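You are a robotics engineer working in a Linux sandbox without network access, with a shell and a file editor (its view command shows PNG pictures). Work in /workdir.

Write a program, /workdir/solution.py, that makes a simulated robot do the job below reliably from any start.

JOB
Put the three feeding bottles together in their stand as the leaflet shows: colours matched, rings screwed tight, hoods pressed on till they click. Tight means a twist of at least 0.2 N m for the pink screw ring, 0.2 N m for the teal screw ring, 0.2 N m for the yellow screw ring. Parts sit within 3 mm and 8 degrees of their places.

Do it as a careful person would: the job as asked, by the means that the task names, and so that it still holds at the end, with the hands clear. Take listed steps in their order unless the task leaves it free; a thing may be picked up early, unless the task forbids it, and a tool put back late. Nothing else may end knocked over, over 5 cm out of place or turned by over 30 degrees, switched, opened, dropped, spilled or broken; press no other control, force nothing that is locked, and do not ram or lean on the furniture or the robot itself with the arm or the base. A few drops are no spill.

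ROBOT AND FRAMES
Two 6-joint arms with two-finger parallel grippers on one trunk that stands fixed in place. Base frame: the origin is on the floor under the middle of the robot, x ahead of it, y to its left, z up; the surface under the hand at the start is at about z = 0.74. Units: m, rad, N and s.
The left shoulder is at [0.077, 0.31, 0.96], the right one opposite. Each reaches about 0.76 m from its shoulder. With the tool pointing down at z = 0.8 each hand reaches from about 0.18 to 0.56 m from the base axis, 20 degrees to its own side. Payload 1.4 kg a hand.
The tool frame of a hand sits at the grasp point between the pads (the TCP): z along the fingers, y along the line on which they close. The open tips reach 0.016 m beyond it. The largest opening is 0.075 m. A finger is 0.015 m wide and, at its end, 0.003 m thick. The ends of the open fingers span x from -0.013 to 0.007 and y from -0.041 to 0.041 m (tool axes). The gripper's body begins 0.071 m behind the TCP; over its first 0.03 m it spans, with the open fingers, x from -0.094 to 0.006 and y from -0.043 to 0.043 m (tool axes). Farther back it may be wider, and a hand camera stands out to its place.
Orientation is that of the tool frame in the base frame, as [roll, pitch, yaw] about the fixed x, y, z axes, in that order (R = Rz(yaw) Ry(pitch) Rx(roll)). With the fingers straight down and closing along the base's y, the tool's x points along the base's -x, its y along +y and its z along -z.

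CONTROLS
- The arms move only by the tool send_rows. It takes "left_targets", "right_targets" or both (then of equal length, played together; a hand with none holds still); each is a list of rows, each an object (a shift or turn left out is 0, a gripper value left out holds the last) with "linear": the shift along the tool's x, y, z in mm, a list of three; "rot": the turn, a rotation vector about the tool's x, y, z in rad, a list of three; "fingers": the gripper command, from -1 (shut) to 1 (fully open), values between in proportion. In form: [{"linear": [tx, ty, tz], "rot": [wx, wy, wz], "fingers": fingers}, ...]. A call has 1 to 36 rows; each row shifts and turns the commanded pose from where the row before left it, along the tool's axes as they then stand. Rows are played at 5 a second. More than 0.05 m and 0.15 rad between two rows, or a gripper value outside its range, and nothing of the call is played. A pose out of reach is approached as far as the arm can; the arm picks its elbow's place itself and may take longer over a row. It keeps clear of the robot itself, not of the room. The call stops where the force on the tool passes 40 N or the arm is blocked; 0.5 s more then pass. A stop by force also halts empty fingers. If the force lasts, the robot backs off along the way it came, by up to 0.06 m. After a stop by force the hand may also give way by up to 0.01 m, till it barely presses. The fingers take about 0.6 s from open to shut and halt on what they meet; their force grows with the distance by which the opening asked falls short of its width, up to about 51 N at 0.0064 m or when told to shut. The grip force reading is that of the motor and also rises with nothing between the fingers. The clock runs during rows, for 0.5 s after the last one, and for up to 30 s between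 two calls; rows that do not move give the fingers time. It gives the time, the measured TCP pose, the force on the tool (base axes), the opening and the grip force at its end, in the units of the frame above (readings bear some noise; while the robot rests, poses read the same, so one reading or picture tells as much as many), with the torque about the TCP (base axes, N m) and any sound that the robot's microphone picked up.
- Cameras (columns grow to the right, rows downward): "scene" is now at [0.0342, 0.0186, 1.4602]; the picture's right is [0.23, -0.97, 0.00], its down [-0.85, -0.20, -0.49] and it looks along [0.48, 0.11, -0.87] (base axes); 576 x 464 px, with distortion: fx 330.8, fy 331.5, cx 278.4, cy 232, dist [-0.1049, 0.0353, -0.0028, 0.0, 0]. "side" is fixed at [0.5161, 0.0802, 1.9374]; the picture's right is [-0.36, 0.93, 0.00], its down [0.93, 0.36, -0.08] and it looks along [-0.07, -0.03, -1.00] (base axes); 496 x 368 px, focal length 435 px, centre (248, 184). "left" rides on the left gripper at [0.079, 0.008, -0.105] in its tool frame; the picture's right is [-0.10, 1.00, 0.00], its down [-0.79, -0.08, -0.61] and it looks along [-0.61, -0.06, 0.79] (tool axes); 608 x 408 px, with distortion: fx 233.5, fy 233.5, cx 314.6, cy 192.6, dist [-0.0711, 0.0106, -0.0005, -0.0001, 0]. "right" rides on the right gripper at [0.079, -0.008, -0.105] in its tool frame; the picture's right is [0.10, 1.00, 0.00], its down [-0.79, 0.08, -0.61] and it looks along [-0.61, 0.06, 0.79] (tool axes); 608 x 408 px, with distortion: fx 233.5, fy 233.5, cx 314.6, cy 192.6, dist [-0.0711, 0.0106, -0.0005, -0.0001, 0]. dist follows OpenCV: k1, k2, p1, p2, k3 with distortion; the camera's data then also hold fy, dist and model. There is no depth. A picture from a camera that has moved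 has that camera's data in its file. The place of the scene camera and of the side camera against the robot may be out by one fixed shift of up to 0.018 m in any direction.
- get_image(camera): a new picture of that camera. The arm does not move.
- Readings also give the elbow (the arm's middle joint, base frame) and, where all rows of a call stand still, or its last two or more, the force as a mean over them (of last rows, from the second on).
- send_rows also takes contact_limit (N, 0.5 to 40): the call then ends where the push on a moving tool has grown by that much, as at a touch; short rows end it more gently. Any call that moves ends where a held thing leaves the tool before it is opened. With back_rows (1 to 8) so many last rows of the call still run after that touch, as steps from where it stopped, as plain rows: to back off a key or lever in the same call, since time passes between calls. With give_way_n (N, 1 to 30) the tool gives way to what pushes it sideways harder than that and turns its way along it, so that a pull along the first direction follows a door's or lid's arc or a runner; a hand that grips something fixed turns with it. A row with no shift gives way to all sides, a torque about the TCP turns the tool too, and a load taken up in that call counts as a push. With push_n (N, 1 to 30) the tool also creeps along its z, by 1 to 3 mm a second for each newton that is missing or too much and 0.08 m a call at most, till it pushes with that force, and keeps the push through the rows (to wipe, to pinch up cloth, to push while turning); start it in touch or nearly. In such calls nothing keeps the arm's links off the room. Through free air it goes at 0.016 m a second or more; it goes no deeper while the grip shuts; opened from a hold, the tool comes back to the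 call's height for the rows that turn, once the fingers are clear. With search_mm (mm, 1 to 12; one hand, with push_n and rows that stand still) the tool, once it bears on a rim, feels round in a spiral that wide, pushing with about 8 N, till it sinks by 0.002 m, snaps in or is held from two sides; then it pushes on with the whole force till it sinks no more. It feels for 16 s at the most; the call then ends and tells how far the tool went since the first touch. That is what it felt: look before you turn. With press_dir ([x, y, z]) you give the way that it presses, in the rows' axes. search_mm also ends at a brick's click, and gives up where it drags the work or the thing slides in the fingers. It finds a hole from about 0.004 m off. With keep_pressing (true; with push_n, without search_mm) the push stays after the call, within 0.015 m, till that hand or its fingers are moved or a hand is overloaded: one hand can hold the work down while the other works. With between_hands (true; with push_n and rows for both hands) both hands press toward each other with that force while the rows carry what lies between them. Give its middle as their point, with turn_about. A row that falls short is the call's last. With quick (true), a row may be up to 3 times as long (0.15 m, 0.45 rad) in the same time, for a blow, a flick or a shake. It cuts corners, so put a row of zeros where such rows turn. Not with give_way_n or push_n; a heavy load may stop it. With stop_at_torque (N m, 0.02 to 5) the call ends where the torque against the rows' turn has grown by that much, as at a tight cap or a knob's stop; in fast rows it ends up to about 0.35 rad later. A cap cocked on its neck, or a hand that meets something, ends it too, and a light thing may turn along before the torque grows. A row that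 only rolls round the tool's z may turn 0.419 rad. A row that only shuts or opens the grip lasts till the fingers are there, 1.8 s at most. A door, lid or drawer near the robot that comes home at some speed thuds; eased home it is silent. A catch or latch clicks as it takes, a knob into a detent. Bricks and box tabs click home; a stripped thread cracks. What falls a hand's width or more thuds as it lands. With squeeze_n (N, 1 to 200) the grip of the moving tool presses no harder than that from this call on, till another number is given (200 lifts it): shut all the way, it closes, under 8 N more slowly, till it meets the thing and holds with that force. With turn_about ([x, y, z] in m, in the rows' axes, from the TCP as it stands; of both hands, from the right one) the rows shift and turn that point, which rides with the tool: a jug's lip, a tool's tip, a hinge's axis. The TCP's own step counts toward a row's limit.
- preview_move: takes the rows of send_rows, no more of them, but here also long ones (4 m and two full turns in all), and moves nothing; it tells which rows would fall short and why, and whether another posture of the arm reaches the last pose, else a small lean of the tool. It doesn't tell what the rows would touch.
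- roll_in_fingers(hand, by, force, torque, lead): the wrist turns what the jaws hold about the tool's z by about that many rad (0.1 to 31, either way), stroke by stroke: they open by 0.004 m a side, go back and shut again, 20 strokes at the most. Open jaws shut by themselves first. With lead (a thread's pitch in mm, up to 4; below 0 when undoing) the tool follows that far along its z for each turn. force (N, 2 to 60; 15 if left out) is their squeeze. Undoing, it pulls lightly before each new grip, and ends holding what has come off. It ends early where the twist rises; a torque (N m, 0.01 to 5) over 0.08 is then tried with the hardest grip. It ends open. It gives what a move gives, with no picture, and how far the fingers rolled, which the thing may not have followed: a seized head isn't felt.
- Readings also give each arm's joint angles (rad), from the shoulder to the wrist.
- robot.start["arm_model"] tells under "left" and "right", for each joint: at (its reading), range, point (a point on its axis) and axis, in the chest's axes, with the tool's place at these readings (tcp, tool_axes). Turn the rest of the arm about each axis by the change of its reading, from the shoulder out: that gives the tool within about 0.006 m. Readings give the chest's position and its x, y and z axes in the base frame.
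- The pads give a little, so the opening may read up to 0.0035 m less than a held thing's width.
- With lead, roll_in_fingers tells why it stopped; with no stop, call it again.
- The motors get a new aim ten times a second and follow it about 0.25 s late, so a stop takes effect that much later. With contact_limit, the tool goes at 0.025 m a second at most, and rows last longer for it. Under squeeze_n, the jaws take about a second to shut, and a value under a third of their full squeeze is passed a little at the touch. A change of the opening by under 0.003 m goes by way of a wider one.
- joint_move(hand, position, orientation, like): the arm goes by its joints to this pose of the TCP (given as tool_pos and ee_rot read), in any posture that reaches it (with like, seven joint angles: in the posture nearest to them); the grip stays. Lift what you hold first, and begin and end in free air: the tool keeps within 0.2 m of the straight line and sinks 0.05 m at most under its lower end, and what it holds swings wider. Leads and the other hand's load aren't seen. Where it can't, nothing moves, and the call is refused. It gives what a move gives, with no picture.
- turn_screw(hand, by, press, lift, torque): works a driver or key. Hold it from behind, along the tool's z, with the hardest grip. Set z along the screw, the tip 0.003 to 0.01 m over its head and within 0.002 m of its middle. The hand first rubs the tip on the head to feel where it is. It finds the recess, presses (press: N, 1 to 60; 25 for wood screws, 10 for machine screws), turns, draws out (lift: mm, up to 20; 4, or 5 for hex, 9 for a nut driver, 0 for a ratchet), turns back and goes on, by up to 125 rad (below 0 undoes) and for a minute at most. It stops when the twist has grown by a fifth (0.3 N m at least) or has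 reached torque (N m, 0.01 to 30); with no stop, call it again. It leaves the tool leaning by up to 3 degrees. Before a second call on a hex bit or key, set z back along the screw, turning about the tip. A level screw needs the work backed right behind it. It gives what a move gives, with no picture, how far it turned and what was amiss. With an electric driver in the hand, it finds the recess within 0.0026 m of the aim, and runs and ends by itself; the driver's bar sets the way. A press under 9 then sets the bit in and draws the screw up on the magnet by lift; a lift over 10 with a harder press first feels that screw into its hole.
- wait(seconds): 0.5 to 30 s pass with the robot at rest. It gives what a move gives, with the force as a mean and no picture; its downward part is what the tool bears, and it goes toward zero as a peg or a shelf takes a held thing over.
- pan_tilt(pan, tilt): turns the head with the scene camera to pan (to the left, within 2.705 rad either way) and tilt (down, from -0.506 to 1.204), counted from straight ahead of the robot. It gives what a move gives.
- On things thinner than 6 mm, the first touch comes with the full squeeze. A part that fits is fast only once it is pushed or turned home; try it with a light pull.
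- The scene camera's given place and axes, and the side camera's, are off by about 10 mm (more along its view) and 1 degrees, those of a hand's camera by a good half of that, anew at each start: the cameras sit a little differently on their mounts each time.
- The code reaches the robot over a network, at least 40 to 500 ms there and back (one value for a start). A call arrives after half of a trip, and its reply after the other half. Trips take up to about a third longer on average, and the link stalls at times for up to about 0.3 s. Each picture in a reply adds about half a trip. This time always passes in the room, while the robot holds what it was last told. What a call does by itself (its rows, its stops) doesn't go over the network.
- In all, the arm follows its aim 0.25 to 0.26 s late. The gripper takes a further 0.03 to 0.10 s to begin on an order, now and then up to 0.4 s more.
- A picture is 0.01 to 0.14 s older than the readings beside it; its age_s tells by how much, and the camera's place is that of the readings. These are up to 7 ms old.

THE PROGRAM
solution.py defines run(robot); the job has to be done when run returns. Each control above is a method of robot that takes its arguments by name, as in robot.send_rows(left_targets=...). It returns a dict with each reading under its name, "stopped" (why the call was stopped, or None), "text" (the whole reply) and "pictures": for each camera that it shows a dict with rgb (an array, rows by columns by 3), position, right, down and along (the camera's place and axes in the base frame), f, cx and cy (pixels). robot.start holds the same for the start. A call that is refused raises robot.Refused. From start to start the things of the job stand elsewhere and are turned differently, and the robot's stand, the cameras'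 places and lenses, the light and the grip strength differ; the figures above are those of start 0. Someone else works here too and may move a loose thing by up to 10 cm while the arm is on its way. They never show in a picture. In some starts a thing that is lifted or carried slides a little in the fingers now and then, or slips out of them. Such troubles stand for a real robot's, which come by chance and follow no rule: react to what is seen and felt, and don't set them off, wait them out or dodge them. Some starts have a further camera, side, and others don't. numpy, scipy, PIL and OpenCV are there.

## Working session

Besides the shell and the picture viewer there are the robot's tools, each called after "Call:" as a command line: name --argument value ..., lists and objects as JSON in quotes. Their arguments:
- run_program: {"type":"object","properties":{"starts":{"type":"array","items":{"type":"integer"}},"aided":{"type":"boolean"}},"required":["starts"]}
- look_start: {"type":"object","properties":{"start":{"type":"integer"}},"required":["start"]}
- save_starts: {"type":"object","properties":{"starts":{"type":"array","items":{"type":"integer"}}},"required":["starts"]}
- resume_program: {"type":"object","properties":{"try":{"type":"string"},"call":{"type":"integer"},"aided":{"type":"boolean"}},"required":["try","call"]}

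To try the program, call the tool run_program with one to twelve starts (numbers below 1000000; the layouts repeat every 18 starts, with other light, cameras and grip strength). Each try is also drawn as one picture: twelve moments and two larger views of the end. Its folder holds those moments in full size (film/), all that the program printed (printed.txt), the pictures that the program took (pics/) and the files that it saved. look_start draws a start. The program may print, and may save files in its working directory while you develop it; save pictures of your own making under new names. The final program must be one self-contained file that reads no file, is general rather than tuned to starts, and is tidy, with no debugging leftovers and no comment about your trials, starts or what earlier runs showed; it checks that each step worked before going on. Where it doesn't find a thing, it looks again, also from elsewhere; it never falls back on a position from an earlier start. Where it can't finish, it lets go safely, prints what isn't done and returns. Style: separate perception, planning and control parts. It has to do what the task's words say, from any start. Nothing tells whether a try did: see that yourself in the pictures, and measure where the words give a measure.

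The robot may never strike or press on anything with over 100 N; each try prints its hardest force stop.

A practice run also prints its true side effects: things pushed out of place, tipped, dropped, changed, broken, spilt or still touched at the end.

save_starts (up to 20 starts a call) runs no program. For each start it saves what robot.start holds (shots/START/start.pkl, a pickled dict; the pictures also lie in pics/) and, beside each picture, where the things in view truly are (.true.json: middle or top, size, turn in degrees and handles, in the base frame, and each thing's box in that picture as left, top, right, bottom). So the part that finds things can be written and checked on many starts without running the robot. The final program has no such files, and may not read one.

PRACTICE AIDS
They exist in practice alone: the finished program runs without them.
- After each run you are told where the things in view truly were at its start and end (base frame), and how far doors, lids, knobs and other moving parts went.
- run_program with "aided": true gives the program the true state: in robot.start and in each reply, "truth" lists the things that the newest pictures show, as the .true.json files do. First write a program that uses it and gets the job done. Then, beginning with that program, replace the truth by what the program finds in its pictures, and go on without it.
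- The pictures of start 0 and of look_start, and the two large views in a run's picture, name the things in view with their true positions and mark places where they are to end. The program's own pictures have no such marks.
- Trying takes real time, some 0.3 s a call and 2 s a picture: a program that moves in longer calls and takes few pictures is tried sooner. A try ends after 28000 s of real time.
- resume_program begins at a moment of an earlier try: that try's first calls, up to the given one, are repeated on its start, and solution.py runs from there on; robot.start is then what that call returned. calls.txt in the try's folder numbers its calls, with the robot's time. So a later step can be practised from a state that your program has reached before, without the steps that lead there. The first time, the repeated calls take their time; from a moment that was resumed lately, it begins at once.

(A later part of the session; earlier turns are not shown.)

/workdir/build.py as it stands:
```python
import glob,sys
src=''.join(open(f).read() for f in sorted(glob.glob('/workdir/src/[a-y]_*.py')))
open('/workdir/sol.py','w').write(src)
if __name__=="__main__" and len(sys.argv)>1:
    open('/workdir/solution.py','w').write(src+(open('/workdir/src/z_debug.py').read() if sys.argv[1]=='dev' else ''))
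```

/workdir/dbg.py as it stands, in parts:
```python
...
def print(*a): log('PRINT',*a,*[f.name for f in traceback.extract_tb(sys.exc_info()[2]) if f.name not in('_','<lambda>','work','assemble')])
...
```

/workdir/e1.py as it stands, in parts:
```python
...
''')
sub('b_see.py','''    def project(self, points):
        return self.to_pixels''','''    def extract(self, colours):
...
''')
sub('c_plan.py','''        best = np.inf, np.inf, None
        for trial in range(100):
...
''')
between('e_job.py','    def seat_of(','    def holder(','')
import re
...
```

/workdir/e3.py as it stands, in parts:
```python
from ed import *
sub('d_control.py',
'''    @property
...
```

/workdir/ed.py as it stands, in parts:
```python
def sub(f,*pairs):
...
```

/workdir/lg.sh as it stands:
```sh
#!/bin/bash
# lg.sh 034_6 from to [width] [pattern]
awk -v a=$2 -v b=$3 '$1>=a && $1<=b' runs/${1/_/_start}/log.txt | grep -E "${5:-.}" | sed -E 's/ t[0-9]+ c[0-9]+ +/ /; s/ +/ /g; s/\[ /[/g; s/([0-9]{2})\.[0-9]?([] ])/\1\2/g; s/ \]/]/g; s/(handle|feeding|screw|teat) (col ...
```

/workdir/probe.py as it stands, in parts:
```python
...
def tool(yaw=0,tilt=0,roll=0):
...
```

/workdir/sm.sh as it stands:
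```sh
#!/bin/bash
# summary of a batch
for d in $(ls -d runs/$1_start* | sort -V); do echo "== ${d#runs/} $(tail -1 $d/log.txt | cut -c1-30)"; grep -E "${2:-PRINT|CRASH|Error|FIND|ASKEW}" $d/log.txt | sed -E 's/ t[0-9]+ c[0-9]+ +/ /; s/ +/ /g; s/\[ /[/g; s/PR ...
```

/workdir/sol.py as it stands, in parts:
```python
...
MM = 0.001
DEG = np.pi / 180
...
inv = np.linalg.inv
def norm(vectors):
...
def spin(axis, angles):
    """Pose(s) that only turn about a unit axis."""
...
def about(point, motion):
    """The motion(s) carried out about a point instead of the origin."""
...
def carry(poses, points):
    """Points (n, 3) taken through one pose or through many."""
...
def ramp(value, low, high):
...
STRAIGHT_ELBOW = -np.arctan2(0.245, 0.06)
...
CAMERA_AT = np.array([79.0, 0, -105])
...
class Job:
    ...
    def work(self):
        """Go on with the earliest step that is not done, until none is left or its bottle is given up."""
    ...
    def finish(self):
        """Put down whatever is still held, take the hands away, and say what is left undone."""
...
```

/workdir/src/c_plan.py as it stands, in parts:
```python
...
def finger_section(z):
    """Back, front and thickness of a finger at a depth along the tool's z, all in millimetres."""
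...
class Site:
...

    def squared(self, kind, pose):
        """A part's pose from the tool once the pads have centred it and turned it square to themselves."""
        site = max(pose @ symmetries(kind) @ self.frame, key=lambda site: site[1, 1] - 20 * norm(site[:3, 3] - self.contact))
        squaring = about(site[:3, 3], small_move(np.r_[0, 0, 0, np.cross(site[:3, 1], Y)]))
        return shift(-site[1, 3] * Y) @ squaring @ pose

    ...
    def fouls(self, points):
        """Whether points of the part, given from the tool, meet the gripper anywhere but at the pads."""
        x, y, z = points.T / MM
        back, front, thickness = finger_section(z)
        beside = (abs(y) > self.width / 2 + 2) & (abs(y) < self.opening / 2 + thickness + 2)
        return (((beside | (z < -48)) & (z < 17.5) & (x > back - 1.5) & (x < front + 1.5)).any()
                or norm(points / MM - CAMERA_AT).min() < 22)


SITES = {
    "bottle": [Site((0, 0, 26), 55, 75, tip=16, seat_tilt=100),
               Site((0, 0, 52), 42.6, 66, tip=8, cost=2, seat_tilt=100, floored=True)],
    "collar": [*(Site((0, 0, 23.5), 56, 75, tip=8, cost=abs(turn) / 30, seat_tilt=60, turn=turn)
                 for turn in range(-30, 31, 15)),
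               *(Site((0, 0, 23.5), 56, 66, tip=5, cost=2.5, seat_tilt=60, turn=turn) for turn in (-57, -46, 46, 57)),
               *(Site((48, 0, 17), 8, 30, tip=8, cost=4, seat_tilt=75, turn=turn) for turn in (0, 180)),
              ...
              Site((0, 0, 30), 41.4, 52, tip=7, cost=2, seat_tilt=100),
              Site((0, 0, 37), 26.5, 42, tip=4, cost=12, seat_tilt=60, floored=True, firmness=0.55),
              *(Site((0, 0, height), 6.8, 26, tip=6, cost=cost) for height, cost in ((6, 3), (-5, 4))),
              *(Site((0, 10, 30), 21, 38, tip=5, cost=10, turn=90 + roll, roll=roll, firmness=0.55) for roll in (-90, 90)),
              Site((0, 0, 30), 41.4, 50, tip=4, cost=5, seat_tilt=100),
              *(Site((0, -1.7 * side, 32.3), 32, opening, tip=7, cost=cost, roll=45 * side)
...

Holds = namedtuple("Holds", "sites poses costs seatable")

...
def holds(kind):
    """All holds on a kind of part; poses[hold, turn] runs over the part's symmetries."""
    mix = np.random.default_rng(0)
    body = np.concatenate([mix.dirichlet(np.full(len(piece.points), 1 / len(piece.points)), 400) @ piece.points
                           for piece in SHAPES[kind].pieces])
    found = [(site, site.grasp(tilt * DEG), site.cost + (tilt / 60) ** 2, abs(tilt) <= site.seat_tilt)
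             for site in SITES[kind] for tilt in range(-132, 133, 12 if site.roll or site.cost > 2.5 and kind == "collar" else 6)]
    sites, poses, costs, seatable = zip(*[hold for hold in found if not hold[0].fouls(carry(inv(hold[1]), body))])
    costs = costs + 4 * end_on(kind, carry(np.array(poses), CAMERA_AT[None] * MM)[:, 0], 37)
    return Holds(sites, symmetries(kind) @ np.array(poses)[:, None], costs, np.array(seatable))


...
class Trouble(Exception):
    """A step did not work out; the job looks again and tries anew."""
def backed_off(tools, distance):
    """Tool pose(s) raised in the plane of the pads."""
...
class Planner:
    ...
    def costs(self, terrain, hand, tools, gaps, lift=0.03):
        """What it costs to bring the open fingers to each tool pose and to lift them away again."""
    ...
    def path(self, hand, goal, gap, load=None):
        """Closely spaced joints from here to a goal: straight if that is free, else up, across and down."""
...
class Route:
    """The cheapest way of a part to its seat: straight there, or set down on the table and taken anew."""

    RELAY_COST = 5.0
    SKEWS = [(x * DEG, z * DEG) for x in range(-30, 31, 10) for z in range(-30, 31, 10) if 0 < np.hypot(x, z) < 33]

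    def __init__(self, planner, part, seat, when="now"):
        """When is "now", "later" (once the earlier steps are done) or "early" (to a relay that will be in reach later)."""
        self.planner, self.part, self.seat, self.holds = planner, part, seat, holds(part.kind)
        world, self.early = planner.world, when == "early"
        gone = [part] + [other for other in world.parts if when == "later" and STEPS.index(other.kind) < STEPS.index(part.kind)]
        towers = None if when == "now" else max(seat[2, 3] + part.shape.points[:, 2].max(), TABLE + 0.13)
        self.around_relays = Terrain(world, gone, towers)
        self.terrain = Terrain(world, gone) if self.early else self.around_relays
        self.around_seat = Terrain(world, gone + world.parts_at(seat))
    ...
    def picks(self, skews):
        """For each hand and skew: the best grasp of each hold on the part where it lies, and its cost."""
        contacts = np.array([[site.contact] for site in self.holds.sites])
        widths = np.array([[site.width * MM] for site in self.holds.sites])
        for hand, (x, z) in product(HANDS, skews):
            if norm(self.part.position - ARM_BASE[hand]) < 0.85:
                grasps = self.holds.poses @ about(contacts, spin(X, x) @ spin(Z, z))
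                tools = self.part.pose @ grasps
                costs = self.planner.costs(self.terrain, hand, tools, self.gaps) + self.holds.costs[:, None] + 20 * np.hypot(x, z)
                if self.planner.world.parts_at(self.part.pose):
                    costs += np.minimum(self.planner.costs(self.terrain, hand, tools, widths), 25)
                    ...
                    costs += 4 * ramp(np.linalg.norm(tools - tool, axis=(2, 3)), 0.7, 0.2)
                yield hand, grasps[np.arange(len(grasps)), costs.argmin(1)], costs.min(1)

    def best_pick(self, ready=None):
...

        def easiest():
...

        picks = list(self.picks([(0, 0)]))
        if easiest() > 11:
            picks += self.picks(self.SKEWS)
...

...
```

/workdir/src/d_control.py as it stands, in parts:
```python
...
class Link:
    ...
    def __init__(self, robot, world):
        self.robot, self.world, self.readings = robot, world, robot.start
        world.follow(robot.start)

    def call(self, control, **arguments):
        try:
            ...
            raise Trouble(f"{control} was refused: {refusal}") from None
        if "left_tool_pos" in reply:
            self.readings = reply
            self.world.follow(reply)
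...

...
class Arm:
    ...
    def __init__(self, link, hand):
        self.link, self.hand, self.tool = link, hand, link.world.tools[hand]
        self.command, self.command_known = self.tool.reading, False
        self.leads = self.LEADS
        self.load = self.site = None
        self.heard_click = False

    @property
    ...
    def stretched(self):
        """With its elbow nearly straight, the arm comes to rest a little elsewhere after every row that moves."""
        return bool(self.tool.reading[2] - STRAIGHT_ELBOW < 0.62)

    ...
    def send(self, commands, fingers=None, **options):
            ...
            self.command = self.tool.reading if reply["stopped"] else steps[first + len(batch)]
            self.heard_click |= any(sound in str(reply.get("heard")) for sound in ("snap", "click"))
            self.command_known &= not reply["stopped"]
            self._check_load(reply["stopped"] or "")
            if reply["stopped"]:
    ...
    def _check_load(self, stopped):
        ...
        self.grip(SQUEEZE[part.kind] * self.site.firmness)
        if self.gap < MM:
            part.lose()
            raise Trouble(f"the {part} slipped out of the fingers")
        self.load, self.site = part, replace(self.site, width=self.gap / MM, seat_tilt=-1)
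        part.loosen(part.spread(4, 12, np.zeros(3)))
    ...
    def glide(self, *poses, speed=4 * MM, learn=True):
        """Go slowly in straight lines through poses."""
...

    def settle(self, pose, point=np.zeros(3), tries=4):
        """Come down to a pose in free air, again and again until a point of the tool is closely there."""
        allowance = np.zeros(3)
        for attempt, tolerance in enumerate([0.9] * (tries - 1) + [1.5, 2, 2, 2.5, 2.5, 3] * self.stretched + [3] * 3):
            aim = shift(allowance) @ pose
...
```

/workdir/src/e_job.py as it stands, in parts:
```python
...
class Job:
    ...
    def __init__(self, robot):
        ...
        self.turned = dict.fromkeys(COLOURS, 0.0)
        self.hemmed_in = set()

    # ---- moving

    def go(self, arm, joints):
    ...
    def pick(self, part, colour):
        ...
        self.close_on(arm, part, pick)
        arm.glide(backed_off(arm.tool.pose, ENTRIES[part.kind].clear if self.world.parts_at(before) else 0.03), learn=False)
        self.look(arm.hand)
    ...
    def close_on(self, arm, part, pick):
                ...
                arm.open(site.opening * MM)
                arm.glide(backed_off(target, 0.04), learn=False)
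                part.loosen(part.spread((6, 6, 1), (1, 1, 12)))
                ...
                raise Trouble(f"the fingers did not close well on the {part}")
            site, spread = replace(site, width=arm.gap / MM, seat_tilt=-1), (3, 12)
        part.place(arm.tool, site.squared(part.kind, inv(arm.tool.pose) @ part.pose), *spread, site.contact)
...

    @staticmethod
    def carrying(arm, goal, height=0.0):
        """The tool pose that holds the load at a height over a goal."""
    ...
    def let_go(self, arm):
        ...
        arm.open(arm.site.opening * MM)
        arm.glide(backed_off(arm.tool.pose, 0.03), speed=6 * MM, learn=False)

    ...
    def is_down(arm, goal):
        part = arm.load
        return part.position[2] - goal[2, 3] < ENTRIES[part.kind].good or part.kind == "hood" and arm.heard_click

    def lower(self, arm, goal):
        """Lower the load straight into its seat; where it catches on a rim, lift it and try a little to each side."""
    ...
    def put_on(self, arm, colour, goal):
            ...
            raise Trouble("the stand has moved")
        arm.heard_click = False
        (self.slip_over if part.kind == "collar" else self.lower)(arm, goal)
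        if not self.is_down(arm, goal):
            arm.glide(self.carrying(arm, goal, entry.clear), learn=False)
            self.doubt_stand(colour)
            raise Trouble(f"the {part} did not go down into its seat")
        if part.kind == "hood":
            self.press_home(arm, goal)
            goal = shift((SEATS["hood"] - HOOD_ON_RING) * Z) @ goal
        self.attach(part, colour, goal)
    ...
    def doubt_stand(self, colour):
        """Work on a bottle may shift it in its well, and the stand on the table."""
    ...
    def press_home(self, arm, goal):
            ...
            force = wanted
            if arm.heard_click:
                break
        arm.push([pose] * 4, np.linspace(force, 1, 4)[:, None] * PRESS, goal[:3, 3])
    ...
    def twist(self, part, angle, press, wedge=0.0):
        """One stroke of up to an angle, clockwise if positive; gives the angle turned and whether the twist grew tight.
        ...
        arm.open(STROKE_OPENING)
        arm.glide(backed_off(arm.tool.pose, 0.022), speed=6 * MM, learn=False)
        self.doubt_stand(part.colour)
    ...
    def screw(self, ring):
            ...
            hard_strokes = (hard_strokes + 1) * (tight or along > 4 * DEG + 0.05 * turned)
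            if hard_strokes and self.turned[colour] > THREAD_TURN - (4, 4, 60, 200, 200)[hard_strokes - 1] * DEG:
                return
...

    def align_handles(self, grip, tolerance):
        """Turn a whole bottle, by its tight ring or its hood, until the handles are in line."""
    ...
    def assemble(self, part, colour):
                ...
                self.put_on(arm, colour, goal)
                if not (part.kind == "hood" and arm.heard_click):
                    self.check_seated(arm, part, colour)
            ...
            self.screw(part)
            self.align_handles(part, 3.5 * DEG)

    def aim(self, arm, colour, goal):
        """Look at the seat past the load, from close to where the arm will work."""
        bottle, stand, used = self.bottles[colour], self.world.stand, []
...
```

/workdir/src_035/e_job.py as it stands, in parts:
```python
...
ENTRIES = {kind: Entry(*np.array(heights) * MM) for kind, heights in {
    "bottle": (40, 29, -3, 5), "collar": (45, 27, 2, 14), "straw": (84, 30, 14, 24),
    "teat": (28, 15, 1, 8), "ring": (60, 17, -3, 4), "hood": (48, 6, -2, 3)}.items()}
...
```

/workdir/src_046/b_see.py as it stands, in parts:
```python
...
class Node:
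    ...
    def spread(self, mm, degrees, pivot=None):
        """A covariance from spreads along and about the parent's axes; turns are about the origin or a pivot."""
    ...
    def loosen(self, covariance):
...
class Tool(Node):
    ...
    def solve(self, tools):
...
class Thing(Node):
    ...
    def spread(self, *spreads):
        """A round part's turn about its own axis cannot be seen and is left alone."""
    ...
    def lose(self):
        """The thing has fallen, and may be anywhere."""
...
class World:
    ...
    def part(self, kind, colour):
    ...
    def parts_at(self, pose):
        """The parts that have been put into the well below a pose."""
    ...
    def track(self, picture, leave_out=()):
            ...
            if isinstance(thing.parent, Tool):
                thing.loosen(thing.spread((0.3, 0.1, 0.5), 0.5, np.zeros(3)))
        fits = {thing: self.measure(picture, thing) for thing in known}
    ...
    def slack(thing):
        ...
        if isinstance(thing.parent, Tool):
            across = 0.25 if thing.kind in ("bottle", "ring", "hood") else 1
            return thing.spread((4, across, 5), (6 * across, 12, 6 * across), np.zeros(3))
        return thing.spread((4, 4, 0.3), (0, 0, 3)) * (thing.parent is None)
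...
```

View /workdir/v/a.png

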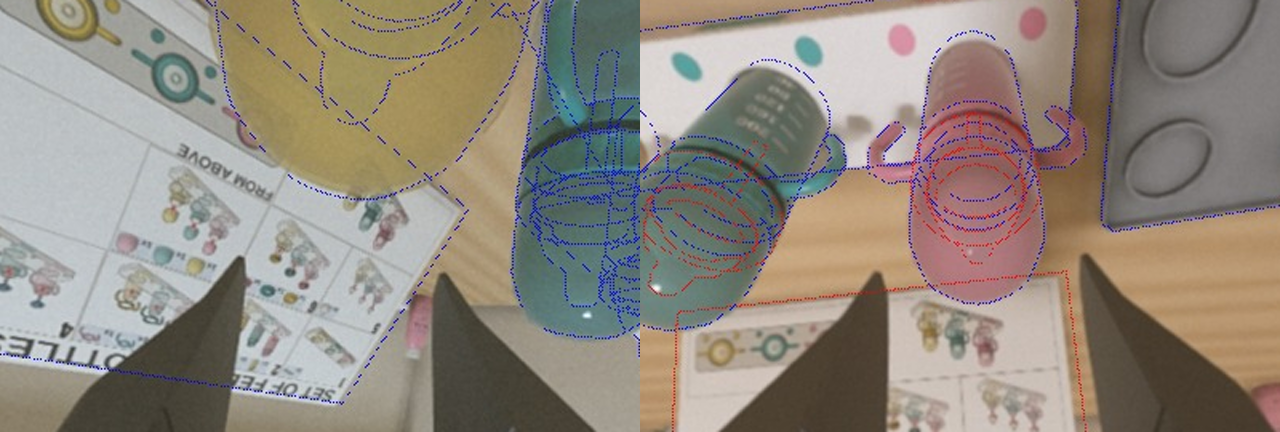

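```bash
cd /workdir; cp -r src src_047; cat > /tmp/e.py <<'EOF'
import sys; sys.path.insert(0,'/workdir')
from ed import sub,between
sub('d_control.py',
'''        self.robot, self.world, self.readings = robot, world, robot.start
''','''        self.robot, self.world, self.readings = robot, world, robot.start
        self.heard_click = False
''',
'''        if "left_tool_pos" in reply:
''','''        self.heard_click |= any(sound in str(reply.get("heard")) for sound in ("snap", "click"))
        if "left_tool_pos" in reply:
''',
'''        self.load = self.site = None
        self.heard_click = False
''','''        self.load = self.site = None
''',
'''            self.heard_click |= any(sound in str(reply.get("heard")) for sound in ("snap", "click"))
            self.command_known''','''            self.command_known''',
'''STRAIGHT_ELBOW < 0.62)''','''STRAIGHT_ELBOW < 0.72)''',
'''        if self.gap < MM:
            part.lose()''','''        if self.gap < 2.5 * MM:
            part.lose()''',
'''[0.9] * (tries - 1) + [1.5, 2, 2, 2.5, 2.5, 3] * self.stretched + [3] * 3):''','''[0.9] * (tries - 1) + [1.5, 2, 2, 2.5, 2.5, 3, 3, 3, 3]):''',
'''    def settle(self, pose,''','''    def back_off(self, distance, speed=4 * MM):
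        """Rise in the plane of the pads, as far as the arm reaches."""
        poses = backed_off(self.tool.pose, np.linspace(distance, 0, 12)[:, None])
        within_reach = self.tool.solve(poses)[:, 2] - self.tool.offset[2] > STRAIGHT_ELBOW + 0.2
        self.glide(poses[np.argmax(within_reach) if within_reach.any() else -1], speed=speed, learn=False)

    def settle(self, pose,''')
sub('b_see.py',
'''                thing.loosen(thing.spread((0.3, 0.1, 0.5), 0.5, np.zeros(3)))''',
'''                thing.loosen(thing.spread((0.3, 0.1, 0.5), 0.2 if thing.kind == "teat" else 0.5, np.zeros(3)))''',
'''            across = 0.25 if thing.kind in ("bottle", "ring", "hood") else 1
            return thing.spread((4, across, 5), (6 * across, 12, 6 * across), np.zeros(3))''',
'''            across, swivel = {"collar": (1, 12), "straw": (1, 12), "teat": (0.15, 1.5)}.get(thing.kind, (0.25, 8))
            return thing.spread((4, across, 5), (6 * across, swivel, 6 * across), np.zeros(3))''')
sub('c_plan.py',
'''                or norm(points / MM - CAMERA_AT).min() < 22)
''','''                or norm(points / MM - CAMERA_AT).min() < 22)

    def room(self, points):
        """How far points of the part, given from the tool, stay from the open fingers."""
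        x, y, z = points.T / MM
        back, front, thickness = finger_section(z)
        inside = self.opening / 2 - abs(y)
        return np.max([back - x, x - front, inside, -inside - thickness, z - 16], 0).min()
''',
'''Holds = namedtuple("Holds", "sites poses costs seatable")''','''Holds = namedtuple("Holds", "sites poses costs seatable body")''',
'''costs, np.array(seatable))
''','''costs, np.array(seatable), body)


@lru_cache(None)
def skewed(kind, x, z):
    """The moves that turn each hold out of square about the tool's x and z, and what that costs."""
    options = holds(kind)
    moves = about(np.array([[site.contact] for site in options.sites]), spin(X, x) @ spin(Z, z))
    if x == z == 0:
        return moves, options.costs
    body = options.body[:: 1 + len(options.body) // 1300]
    rooms = [site.room(carry(inv(pose), body)) for site, pose in zip(options.sites, options.poses[:, 0] @ moves[:, 0])]
    return moves, options.costs + 20 * np.hypot(x, z) + 15 * ramp(np.array(rooms), 3, -1)
''',
'''        contacts = np.array([[site.contact] for site in self.holds.sites])
''','',
'''                grasps = self.holds.poses @ about(contacts, spin(X, x) @ spin(Z, z))
''','''                moves, own_costs = skewed(self.part.kind, x, z)
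                grasps = self.holds.poses @ moves
''',
''' + self.holds.costs[:, None] + 20 * np.hypot(x, z)''',''' + own_costs[:, None]''',
'''tip=4, cost=12, seat_tilt=60''','''tip=4, cost=14, seat_tilt=60''',
'''tip=5, cost=10, turn=90 + roll''','''tip=5, cost=15, turn=90 + roll''',
'''41.4, 50, tip=4, cost=5,''','''41.4, 50, tip=4, cost=7,''')
sub('e_job.py',
'''        self.hemmed_in = set()

    # ---- moving''','''        self.hemmed_in = set()
        self.catches = Counter()

    # ---- moving''',
'''        arm.glide(backed_off(arm.tool.pose, ENTRIES[part.kind].clear if self.world.parts_at(before) else 0.03), learn=False)''',
'''        arm.back_off(ENTRIES[part.kind].clear if self.world.parts_at(before) else 0.03)''',
'''                arm.glide(backed_off(target, 0.04), learn=False)''','''                arm.back_off(0.04)''',
'''        arm.glide(backed_off(arm.tool.pose, 0.03), speed=6 * MM, learn=False)''','''        arm.back_off(0.03, speed=6 * MM)''',
'''        arm.glide(backed_off(arm.tool.pose, 0.022), speed=6 * MM, learn=False)''','''        arm.back_off(0.022, speed=6 * MM)''',
'''    @staticmethod
    def is_down(arm, goal):''','''    def is_down(self, arm, goal):''',
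'''or part.kind == "hood" and arm.heard_click

''','''or part.kind == "hood" and self.link.heard_click

''',
'''        arm.heard_click = False
''','''        self.link.heard_click = False
''',
'''            self.doubt_stand(colour)
            raise Trouble(f"the {part} did not go''','''            self.doubt_stand(colour)
            self.catches[part] += 1
            if self.catches[part] % 2 == 0:
                arm.site = arm.site.makeshift(arm.gap)
            raise Trouble(f"the {part} did not go''',
'''            if arm.heard_click:
''','''            if self.link.heard_click:
''',
'''site, spread = replace(site, width=arm.gap / MM, seat_tilt=-1), (3, 12)''','''site, spread = site.makeshift(arm.gap), (3, 12)''',
'''                if not (part.kind == "hood" and arm.heard_click):''','''                if not (part.kind == "hood" and self.link.heard_click):''',
'''            self.align_handles(part, 3.5 * DEG)
''','''            self.align_handles(part, 3.5 * DEG)
        if part.kind == "hood":
            self.make_click(part)
''',
'''    def align_handles(self''','''    def make_click(self, hood):
        """Press a hood that has not clicked yet with the stronger arm, and ease it on with a slight turn."""
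        for press in (14, 19, 24):
            if not self.link.heard_click:
                self.twist(hood, 4 * DEG, press)
        if not self.link.heard_click:
            raise Trouble(f"the {hood} does not click")

    def align_handles(self''',
'''(4, 4, 60, 200, 200)[hard_strokes - 1]''','''(0, 2, 5, 60, 200)[hard_strokes - 1]''')
sub('d_control.py','''replace(self.site, width=self.gap / MM, seat_tilt=-1)''','''self.site.makeshift(self.gap)''')
sub('c_plan.py','''    def squared(self''','''    def makeshift(self, gap):
        """The same site, good for nothing but setting the part down to take it anew."""
        return replace(self, width=gap / MM, seat_tilt=-1)

    def squared(self''')
EOF
python3 /tmp/e.py; python3 build.py; time python3 t54.py 047_106,214,straw,633,24 047_106,239,straw,705,-400 047_99,350,straw,746,-203 047_98,341,straw,679,-224 047_98,357,straw,673,-220 047_91,355,teat,746,-115 | cut -c1-120; ./lg.sh 039_59 660 680 170 'put|glide.*gap|push|snap|seat'
```

```text
047_106,214,straw,633,24 [632.7  23.9 753.5] [ 1.  -0.1  0.2]
   ('l', 10) 15.7 tilt 44 incl 11 [-23.  79. -54.  25. -18.  36.] room 11.0 post 1.6
   ('l', 11) 17.7 tilt 44 incl 11 [-23.  79. -54.  25. -18.  36.] room 11.0 post 1.6
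   ('r', 8) 20.4 tilt 55 incl 1 [ 22.  82. -55.  15.  30. -22.] room 18.1 post 2.0
   ('r', 9) 24.6 tilt 51 incl 0 [ 24.  81. -55.  16.  23. -19.] room 6.0 post 1.8
   ('r', 5) 25.4 tilt 54 incl -29 [ 21.  79. -49.  20.  40. -72.] room 19.0 post 1.1
   ('l', 6) 28.9 tilt 45 incl 33 [-19.  77. -50.  30. -34.  90.] room 19.0 post 1.1
047_106,239,straw,705,-400 [ 705.3 -399.5  754.2] [0.8 0.6 0.2]
   ('r', 10) 23.8 tilt 45 incl 2 [ -5.  82. -59.  24. -12.  16.] room 6.0 post 3.8
   ('r', 3) 24.1 tilt 53 incl -2 [-16.  78. -46.  18.  37. -36.] room 5.2 post 0.5
   ('r', 2) 24.7 tilt 47 incl -30 [ -3.  77. -47.  13.  -1. -43.] room 6.0 post 0.3
   ('r', 7) 25.5 tilt 43 incl -10 [ -7.  79. -55.  24.   6. -23.] room 6.0 post 2.0
   ('r', 11) 26.2 tilt 45 incl 2 [ -5.  82. -59.  24. -12.  16.] room 6.0 post 3.8
   ('r', 1) 29.2 tilt 46 incl -2 [-10.  79. -53.  20.  14. -17.] room 3.0 post 1.3
047_99,350,straw,746,-203 [ 745.9 -202.8  753.9] [0.4 0.9 0.2]
   ('r', 2) 29.4 tilt 56 incl -36 [ 11.  85. -55.   7.  14. -55.] room 5.5 post 2.0
   ('r', 3) 35.2 tilt 50 incl -15 [  8.  84. -58.  15.  10. -29.] room 4.7 post 3.1
   ('r', 6) 37.6 tilt 49 incl 33 [ 12.  83. -58.  19. -18.  63.] room 5.0 post 3.2
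047_98,341,straw,679,-224 [ 679.  -223.5  757. ] [ 1.  -0.2  0.2]
   ('r', 0) 12.2 tilt 42 incl 7 [  6.  74. -44.  19.  -1.  13.] room 9.5 post 0.1
   ('r', 1) 13.5 tilt 39 incl 15 [  3.  78. -54.  28.   9.  14.] room 11.0 post 1.4
   ('r', 8) 16.3 tilt 40 incl -9 [  8.  77. -51.  26.  -2. -11.] room 11.0 post 0.8
   ('r', 7) 19.2 tilt 39 incl 15 [  3.  77. -52.  27.   9.  14.] room 8.3 post 0.9
   ('r', 2) 19.8 tilt 45 incl 21 [  3.  76. -48.  18.   7.  25.] room 19.0 post 0.3
   ('r', 9) 21.2 tilt 40 incl -9 [  8.  77. -51.  26.  -2. -11.] room 6.0 post 0.8
047_98,357,straw,673,-220 [ 673.2 -220.3  756.7] [ 0.9 -0.3  0.2]
   ('r', 0) 13.4 tilt 40 incl 9 [  5.  75. -48.  24.   7.   7.] room 11.0 post 0.3
   ('r', 1) 16.3 tilt 41 incl 16 [  3.  74. -44.  21.  11.  13.] room 6.0 post 0.0
   ('r', 8) 17.3 tilt 41 incl 0 [  6.  73. -43.  21.   3.  -4.] room 11.0 post 0.0
   ('r', 7) 19.8 tilt 40 incl 15 [  4.  73. -44.  23.   8.  16.] room 6.0 post 0.1
   ('r', 9) 22.3 tilt 41 incl 0 [  6.  73. -43.  21.   3.  -4.] room 6.0 post 0.0
   ('r', 2) 22.6 tilt 44 incl 29 [  1.  79. -52.  23.  16.  27.] room 11.0 post 0.9
047_91,355,teat,746,-115 [ 742.2 -117.2  760.1] [0. 0. 1.]
   ('r', 1) 9.0 tilt 59 incl -8 [ 10.  79. -50.   7.  30. -29.] room 19.0 post 0.7
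662 glide [0.2 -0.1 0.5] F [-1.9 0.4 -0.6] hood [553 92 796] y-49 t1 true [548 92 797] y-96 t0 gap 0.0544
665 put [469 351 903] tilt 8 bottle [469 351 808] y6 t0 true [459 350 808] y-96 t0
671 MOVED vent straw [457 351 842] t1 [461 349 841] t1 put_on lower glide
671 MOVED teat [457 352 893] t1 [461 350 892] t1 put_on lower glide
671 glide [0.4 0.3 0.5] F [1.8 0.3 2.6] hood [469 351 902] y13 t0 true [463 350 900] y-36 t6 gap 0.054
672 push [-0. -0. -7. 0. 0. 0.] [1.3 0.8 1.2] F [-1.5 0.8 5.8] T [0.05, -0.08, 0.01] 0.054
673 MOVED collar [459 351 826] t1 [463 350 826] t2 put_on press_home push
673 MOVED teat [461 350 892] t1 [466 351 893] t2 put_on press_home push
673 MOVED ring [458 351 868] t1 [464 351 868] t2 put_on press_home push
673 push [-0. -0. -10 0. 0. 0.] [3.4 1.4 0.5] F [-3. -0.7 7.2] T [0.06, -0.17, 0.02] 0.054
674 MOVED bottle [458 351 809] t1 [462 350 809] t4 put_on press_home push
674 MOVED vent straw [461 349 841] t1 [465 351 842] t4 put_on press_home push
674 ! {'heard': 'snap'}
674 push [-0. -0. -14 0. 0. 0.] [5.3 2.1 -0.6] F [-1.1 -0.5 11] T [0.08, -0.14, -0.01] 0.054
675 push [-0. -0. -1. 0. 0. 0.] [5.8 2. 0.9] F [-0.4 -0.8 0.9] T [0.0, -0.12, 0.03] 0.054
677 put done hood [469 351 898] y13 t0 true [459 349 898] y-36 t0
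real	0m11.578s
user	0m11.164s
sys	0m0.406s
```

```bash
cd /workdir; cat > /tmp/e.py <<'EOF'
import sys; sys.path.insert(0,'/workdir')
from ed import sub,between
sub('c_plan.py','''                yield hand, grasps[np.arange(len(grasps)), costs.argmin(1)], costs.min(1)
''','''                costs += np.maximum(costs - self.EASY, 0)
                yield hand, grasps[np.arange(len(grasps)), costs.argmin(1)], costs.min(1)
''','''    RELAY_COST = 5.0
''','''    RELAY_COST = 5.0
    # a pick that goes wrong may send the part out of reach, so its cost counts twice beyond this
    EASY = 8.0
''','''if easiest() > 11:''','''if easiest() > 13:''')
EOF
python3 /tmp/e.py; cat > x4.py <<'EOF'
def _run(robot):
    j=Job(robot);j.link.heard_click=False;j.catches=Counter()
    try: j.make_click(j.world.part('hood','teal'))
    except Trouble as t: print(t)
    j.work();j.finish()
EOF
echo '{"exp":"x4.py","resume":[["047_start107",759]],"calls":200}' > cfg.json; python3 build.py dev
```

```text
(no output)
```

Call:
resume_program --try "047_start107" --call 759 --aided true

```text
start 107: the program ran to its end; ended at 1731 s after 61 calls; force stops 0; side effects: none; picture: runs/048_start107/film.png
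truly, at the start (base frame, m): white bottle stand middle [0.494, 0.15, 0.754], turned -91.0 degrees; pink feeding bottle middle [0.593, 0.139, 0.802], turned -82.0 degrees; pink handle collar middle [0.658, 0.567, 0.756], turned -26.0 degrees; vent straw middle [0.554, -0.098, 0.758], turned 2.0 degrees; teat middle [0.712, -0.357, 0.76], turned 121.0 degrees; teal feeding bottle middle [0.626, 0.3, 0.802], turned -124.0 degrees; teal handle collar middle [0.325, 0.587, 0.767], turned -164.0 degrees; vent straw middle [0.675, -0.212, 0.753], turned 164.0 degrees; teat middle [0.309, -0.034, 0.76], turned 101.0 degrees; yellow feeding bottle middle [0.37, 0.178, 0.802], turned 159.0 degrees; yellow handle collar middle [0.529, 0.579, 0.769], turned 93.0 degrees; vent straw middle [0.56, -0.426, 0.753], turned 154.0 degrees; teat middle [0.442, -0.311, 0.764], turned -90.0 degrees; pink screw ring middle [0.38, -0.408, 0.75], turned 163.0 degrees; pink teat hood middle [0.554, -0.275, 0.77], turned 159.0 degrees; teal screw ring middle [0.449, -0.13, 0.754], turned 22.0 degrees
truly, at the end (base frame, m): white bottle stand middle [0.495, 0.15, 0.754], turned -91.0 degrees; pink feeding bottle middle [0.501, 0.274, 0.808], turned -67.0 degrees; pink handle collar middle [0.501, 0.275, 0.825], turned -93.0 degrees; vent straw middle [0.495, 0.024, 0.841], turned 13.0 degrees; teat middle [0.499, 0.15, 0.892], turned 148.0 degrees; teal feeding bottle middle [0.499, 0.15, 0.808], turned -143.0 degrees; teal handle collar middle [0.499, 0.15, 0.825], turned 87.0 degrees; vent straw middle [0.5, 0.274, 0.841], turned 170.0 degrees; teat middle [0.5, 0.274, 0.892], turned 123.0 degrees; yellow feeding bottle middle [0.495, 0.024, 0.808], turned 153.0 degrees; yellow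 handle collar middle [0.495, 0.024, 0.825], turned -91.0 degrees; vent straw middle [0.499, 0.15, 0.841], turned 147.0 degrees; teat middle [0.495, 0.024, 0.892], turned -16.0 degrees; pink screw ring middle [0.501, 0.274, 0.867], turned 147.0 degrees; pink teat hood middle [0.501, 0.274, 0.898], turned -97.0 degrees; teal screw ring middle [0.499, 0.15, 0.867], turned -118.0 degrees
```

```bash
cd /workdir; ls runs | tail -1; ./lg.sh 048_107 759 790 170 'stroke|twist|push|snap|PRINT|CRASH|Error|MOVED'; ./sm.sh 048
```

```text
048_start107
764 stroke left 4 deg N 14 tilt 11 - true [499 150 808] y-142 t0
765 ! {'heard': 'snap'}
765 push [0. 0. -14 0. 0. 0.] [-0.9 0.7 -3.1] F [0.6 -0.9 13] T [0.06, 0.02, 0.03] 0.0544
766 push [0. 0. -14 0. 0. 0.] [-0.7 1. -3.4] F [-0.3 0.2 13] T [0.02, 0.02, 0.08] 0.0544
767 push [-0. -0. -0. 0. 0. 0.] [-0.4 1.1 -0.9] F [-2.1 0. 0.3] T [-0.02, 0.01, 0.0] 0.0544
769 twisted 3 (False,) before 539 - true [499 150 808] y-143 t0 true [495 150 754] y-91 t0
== 048_start107 820 t1731 c15 END
820 All three bottles are put together.
```

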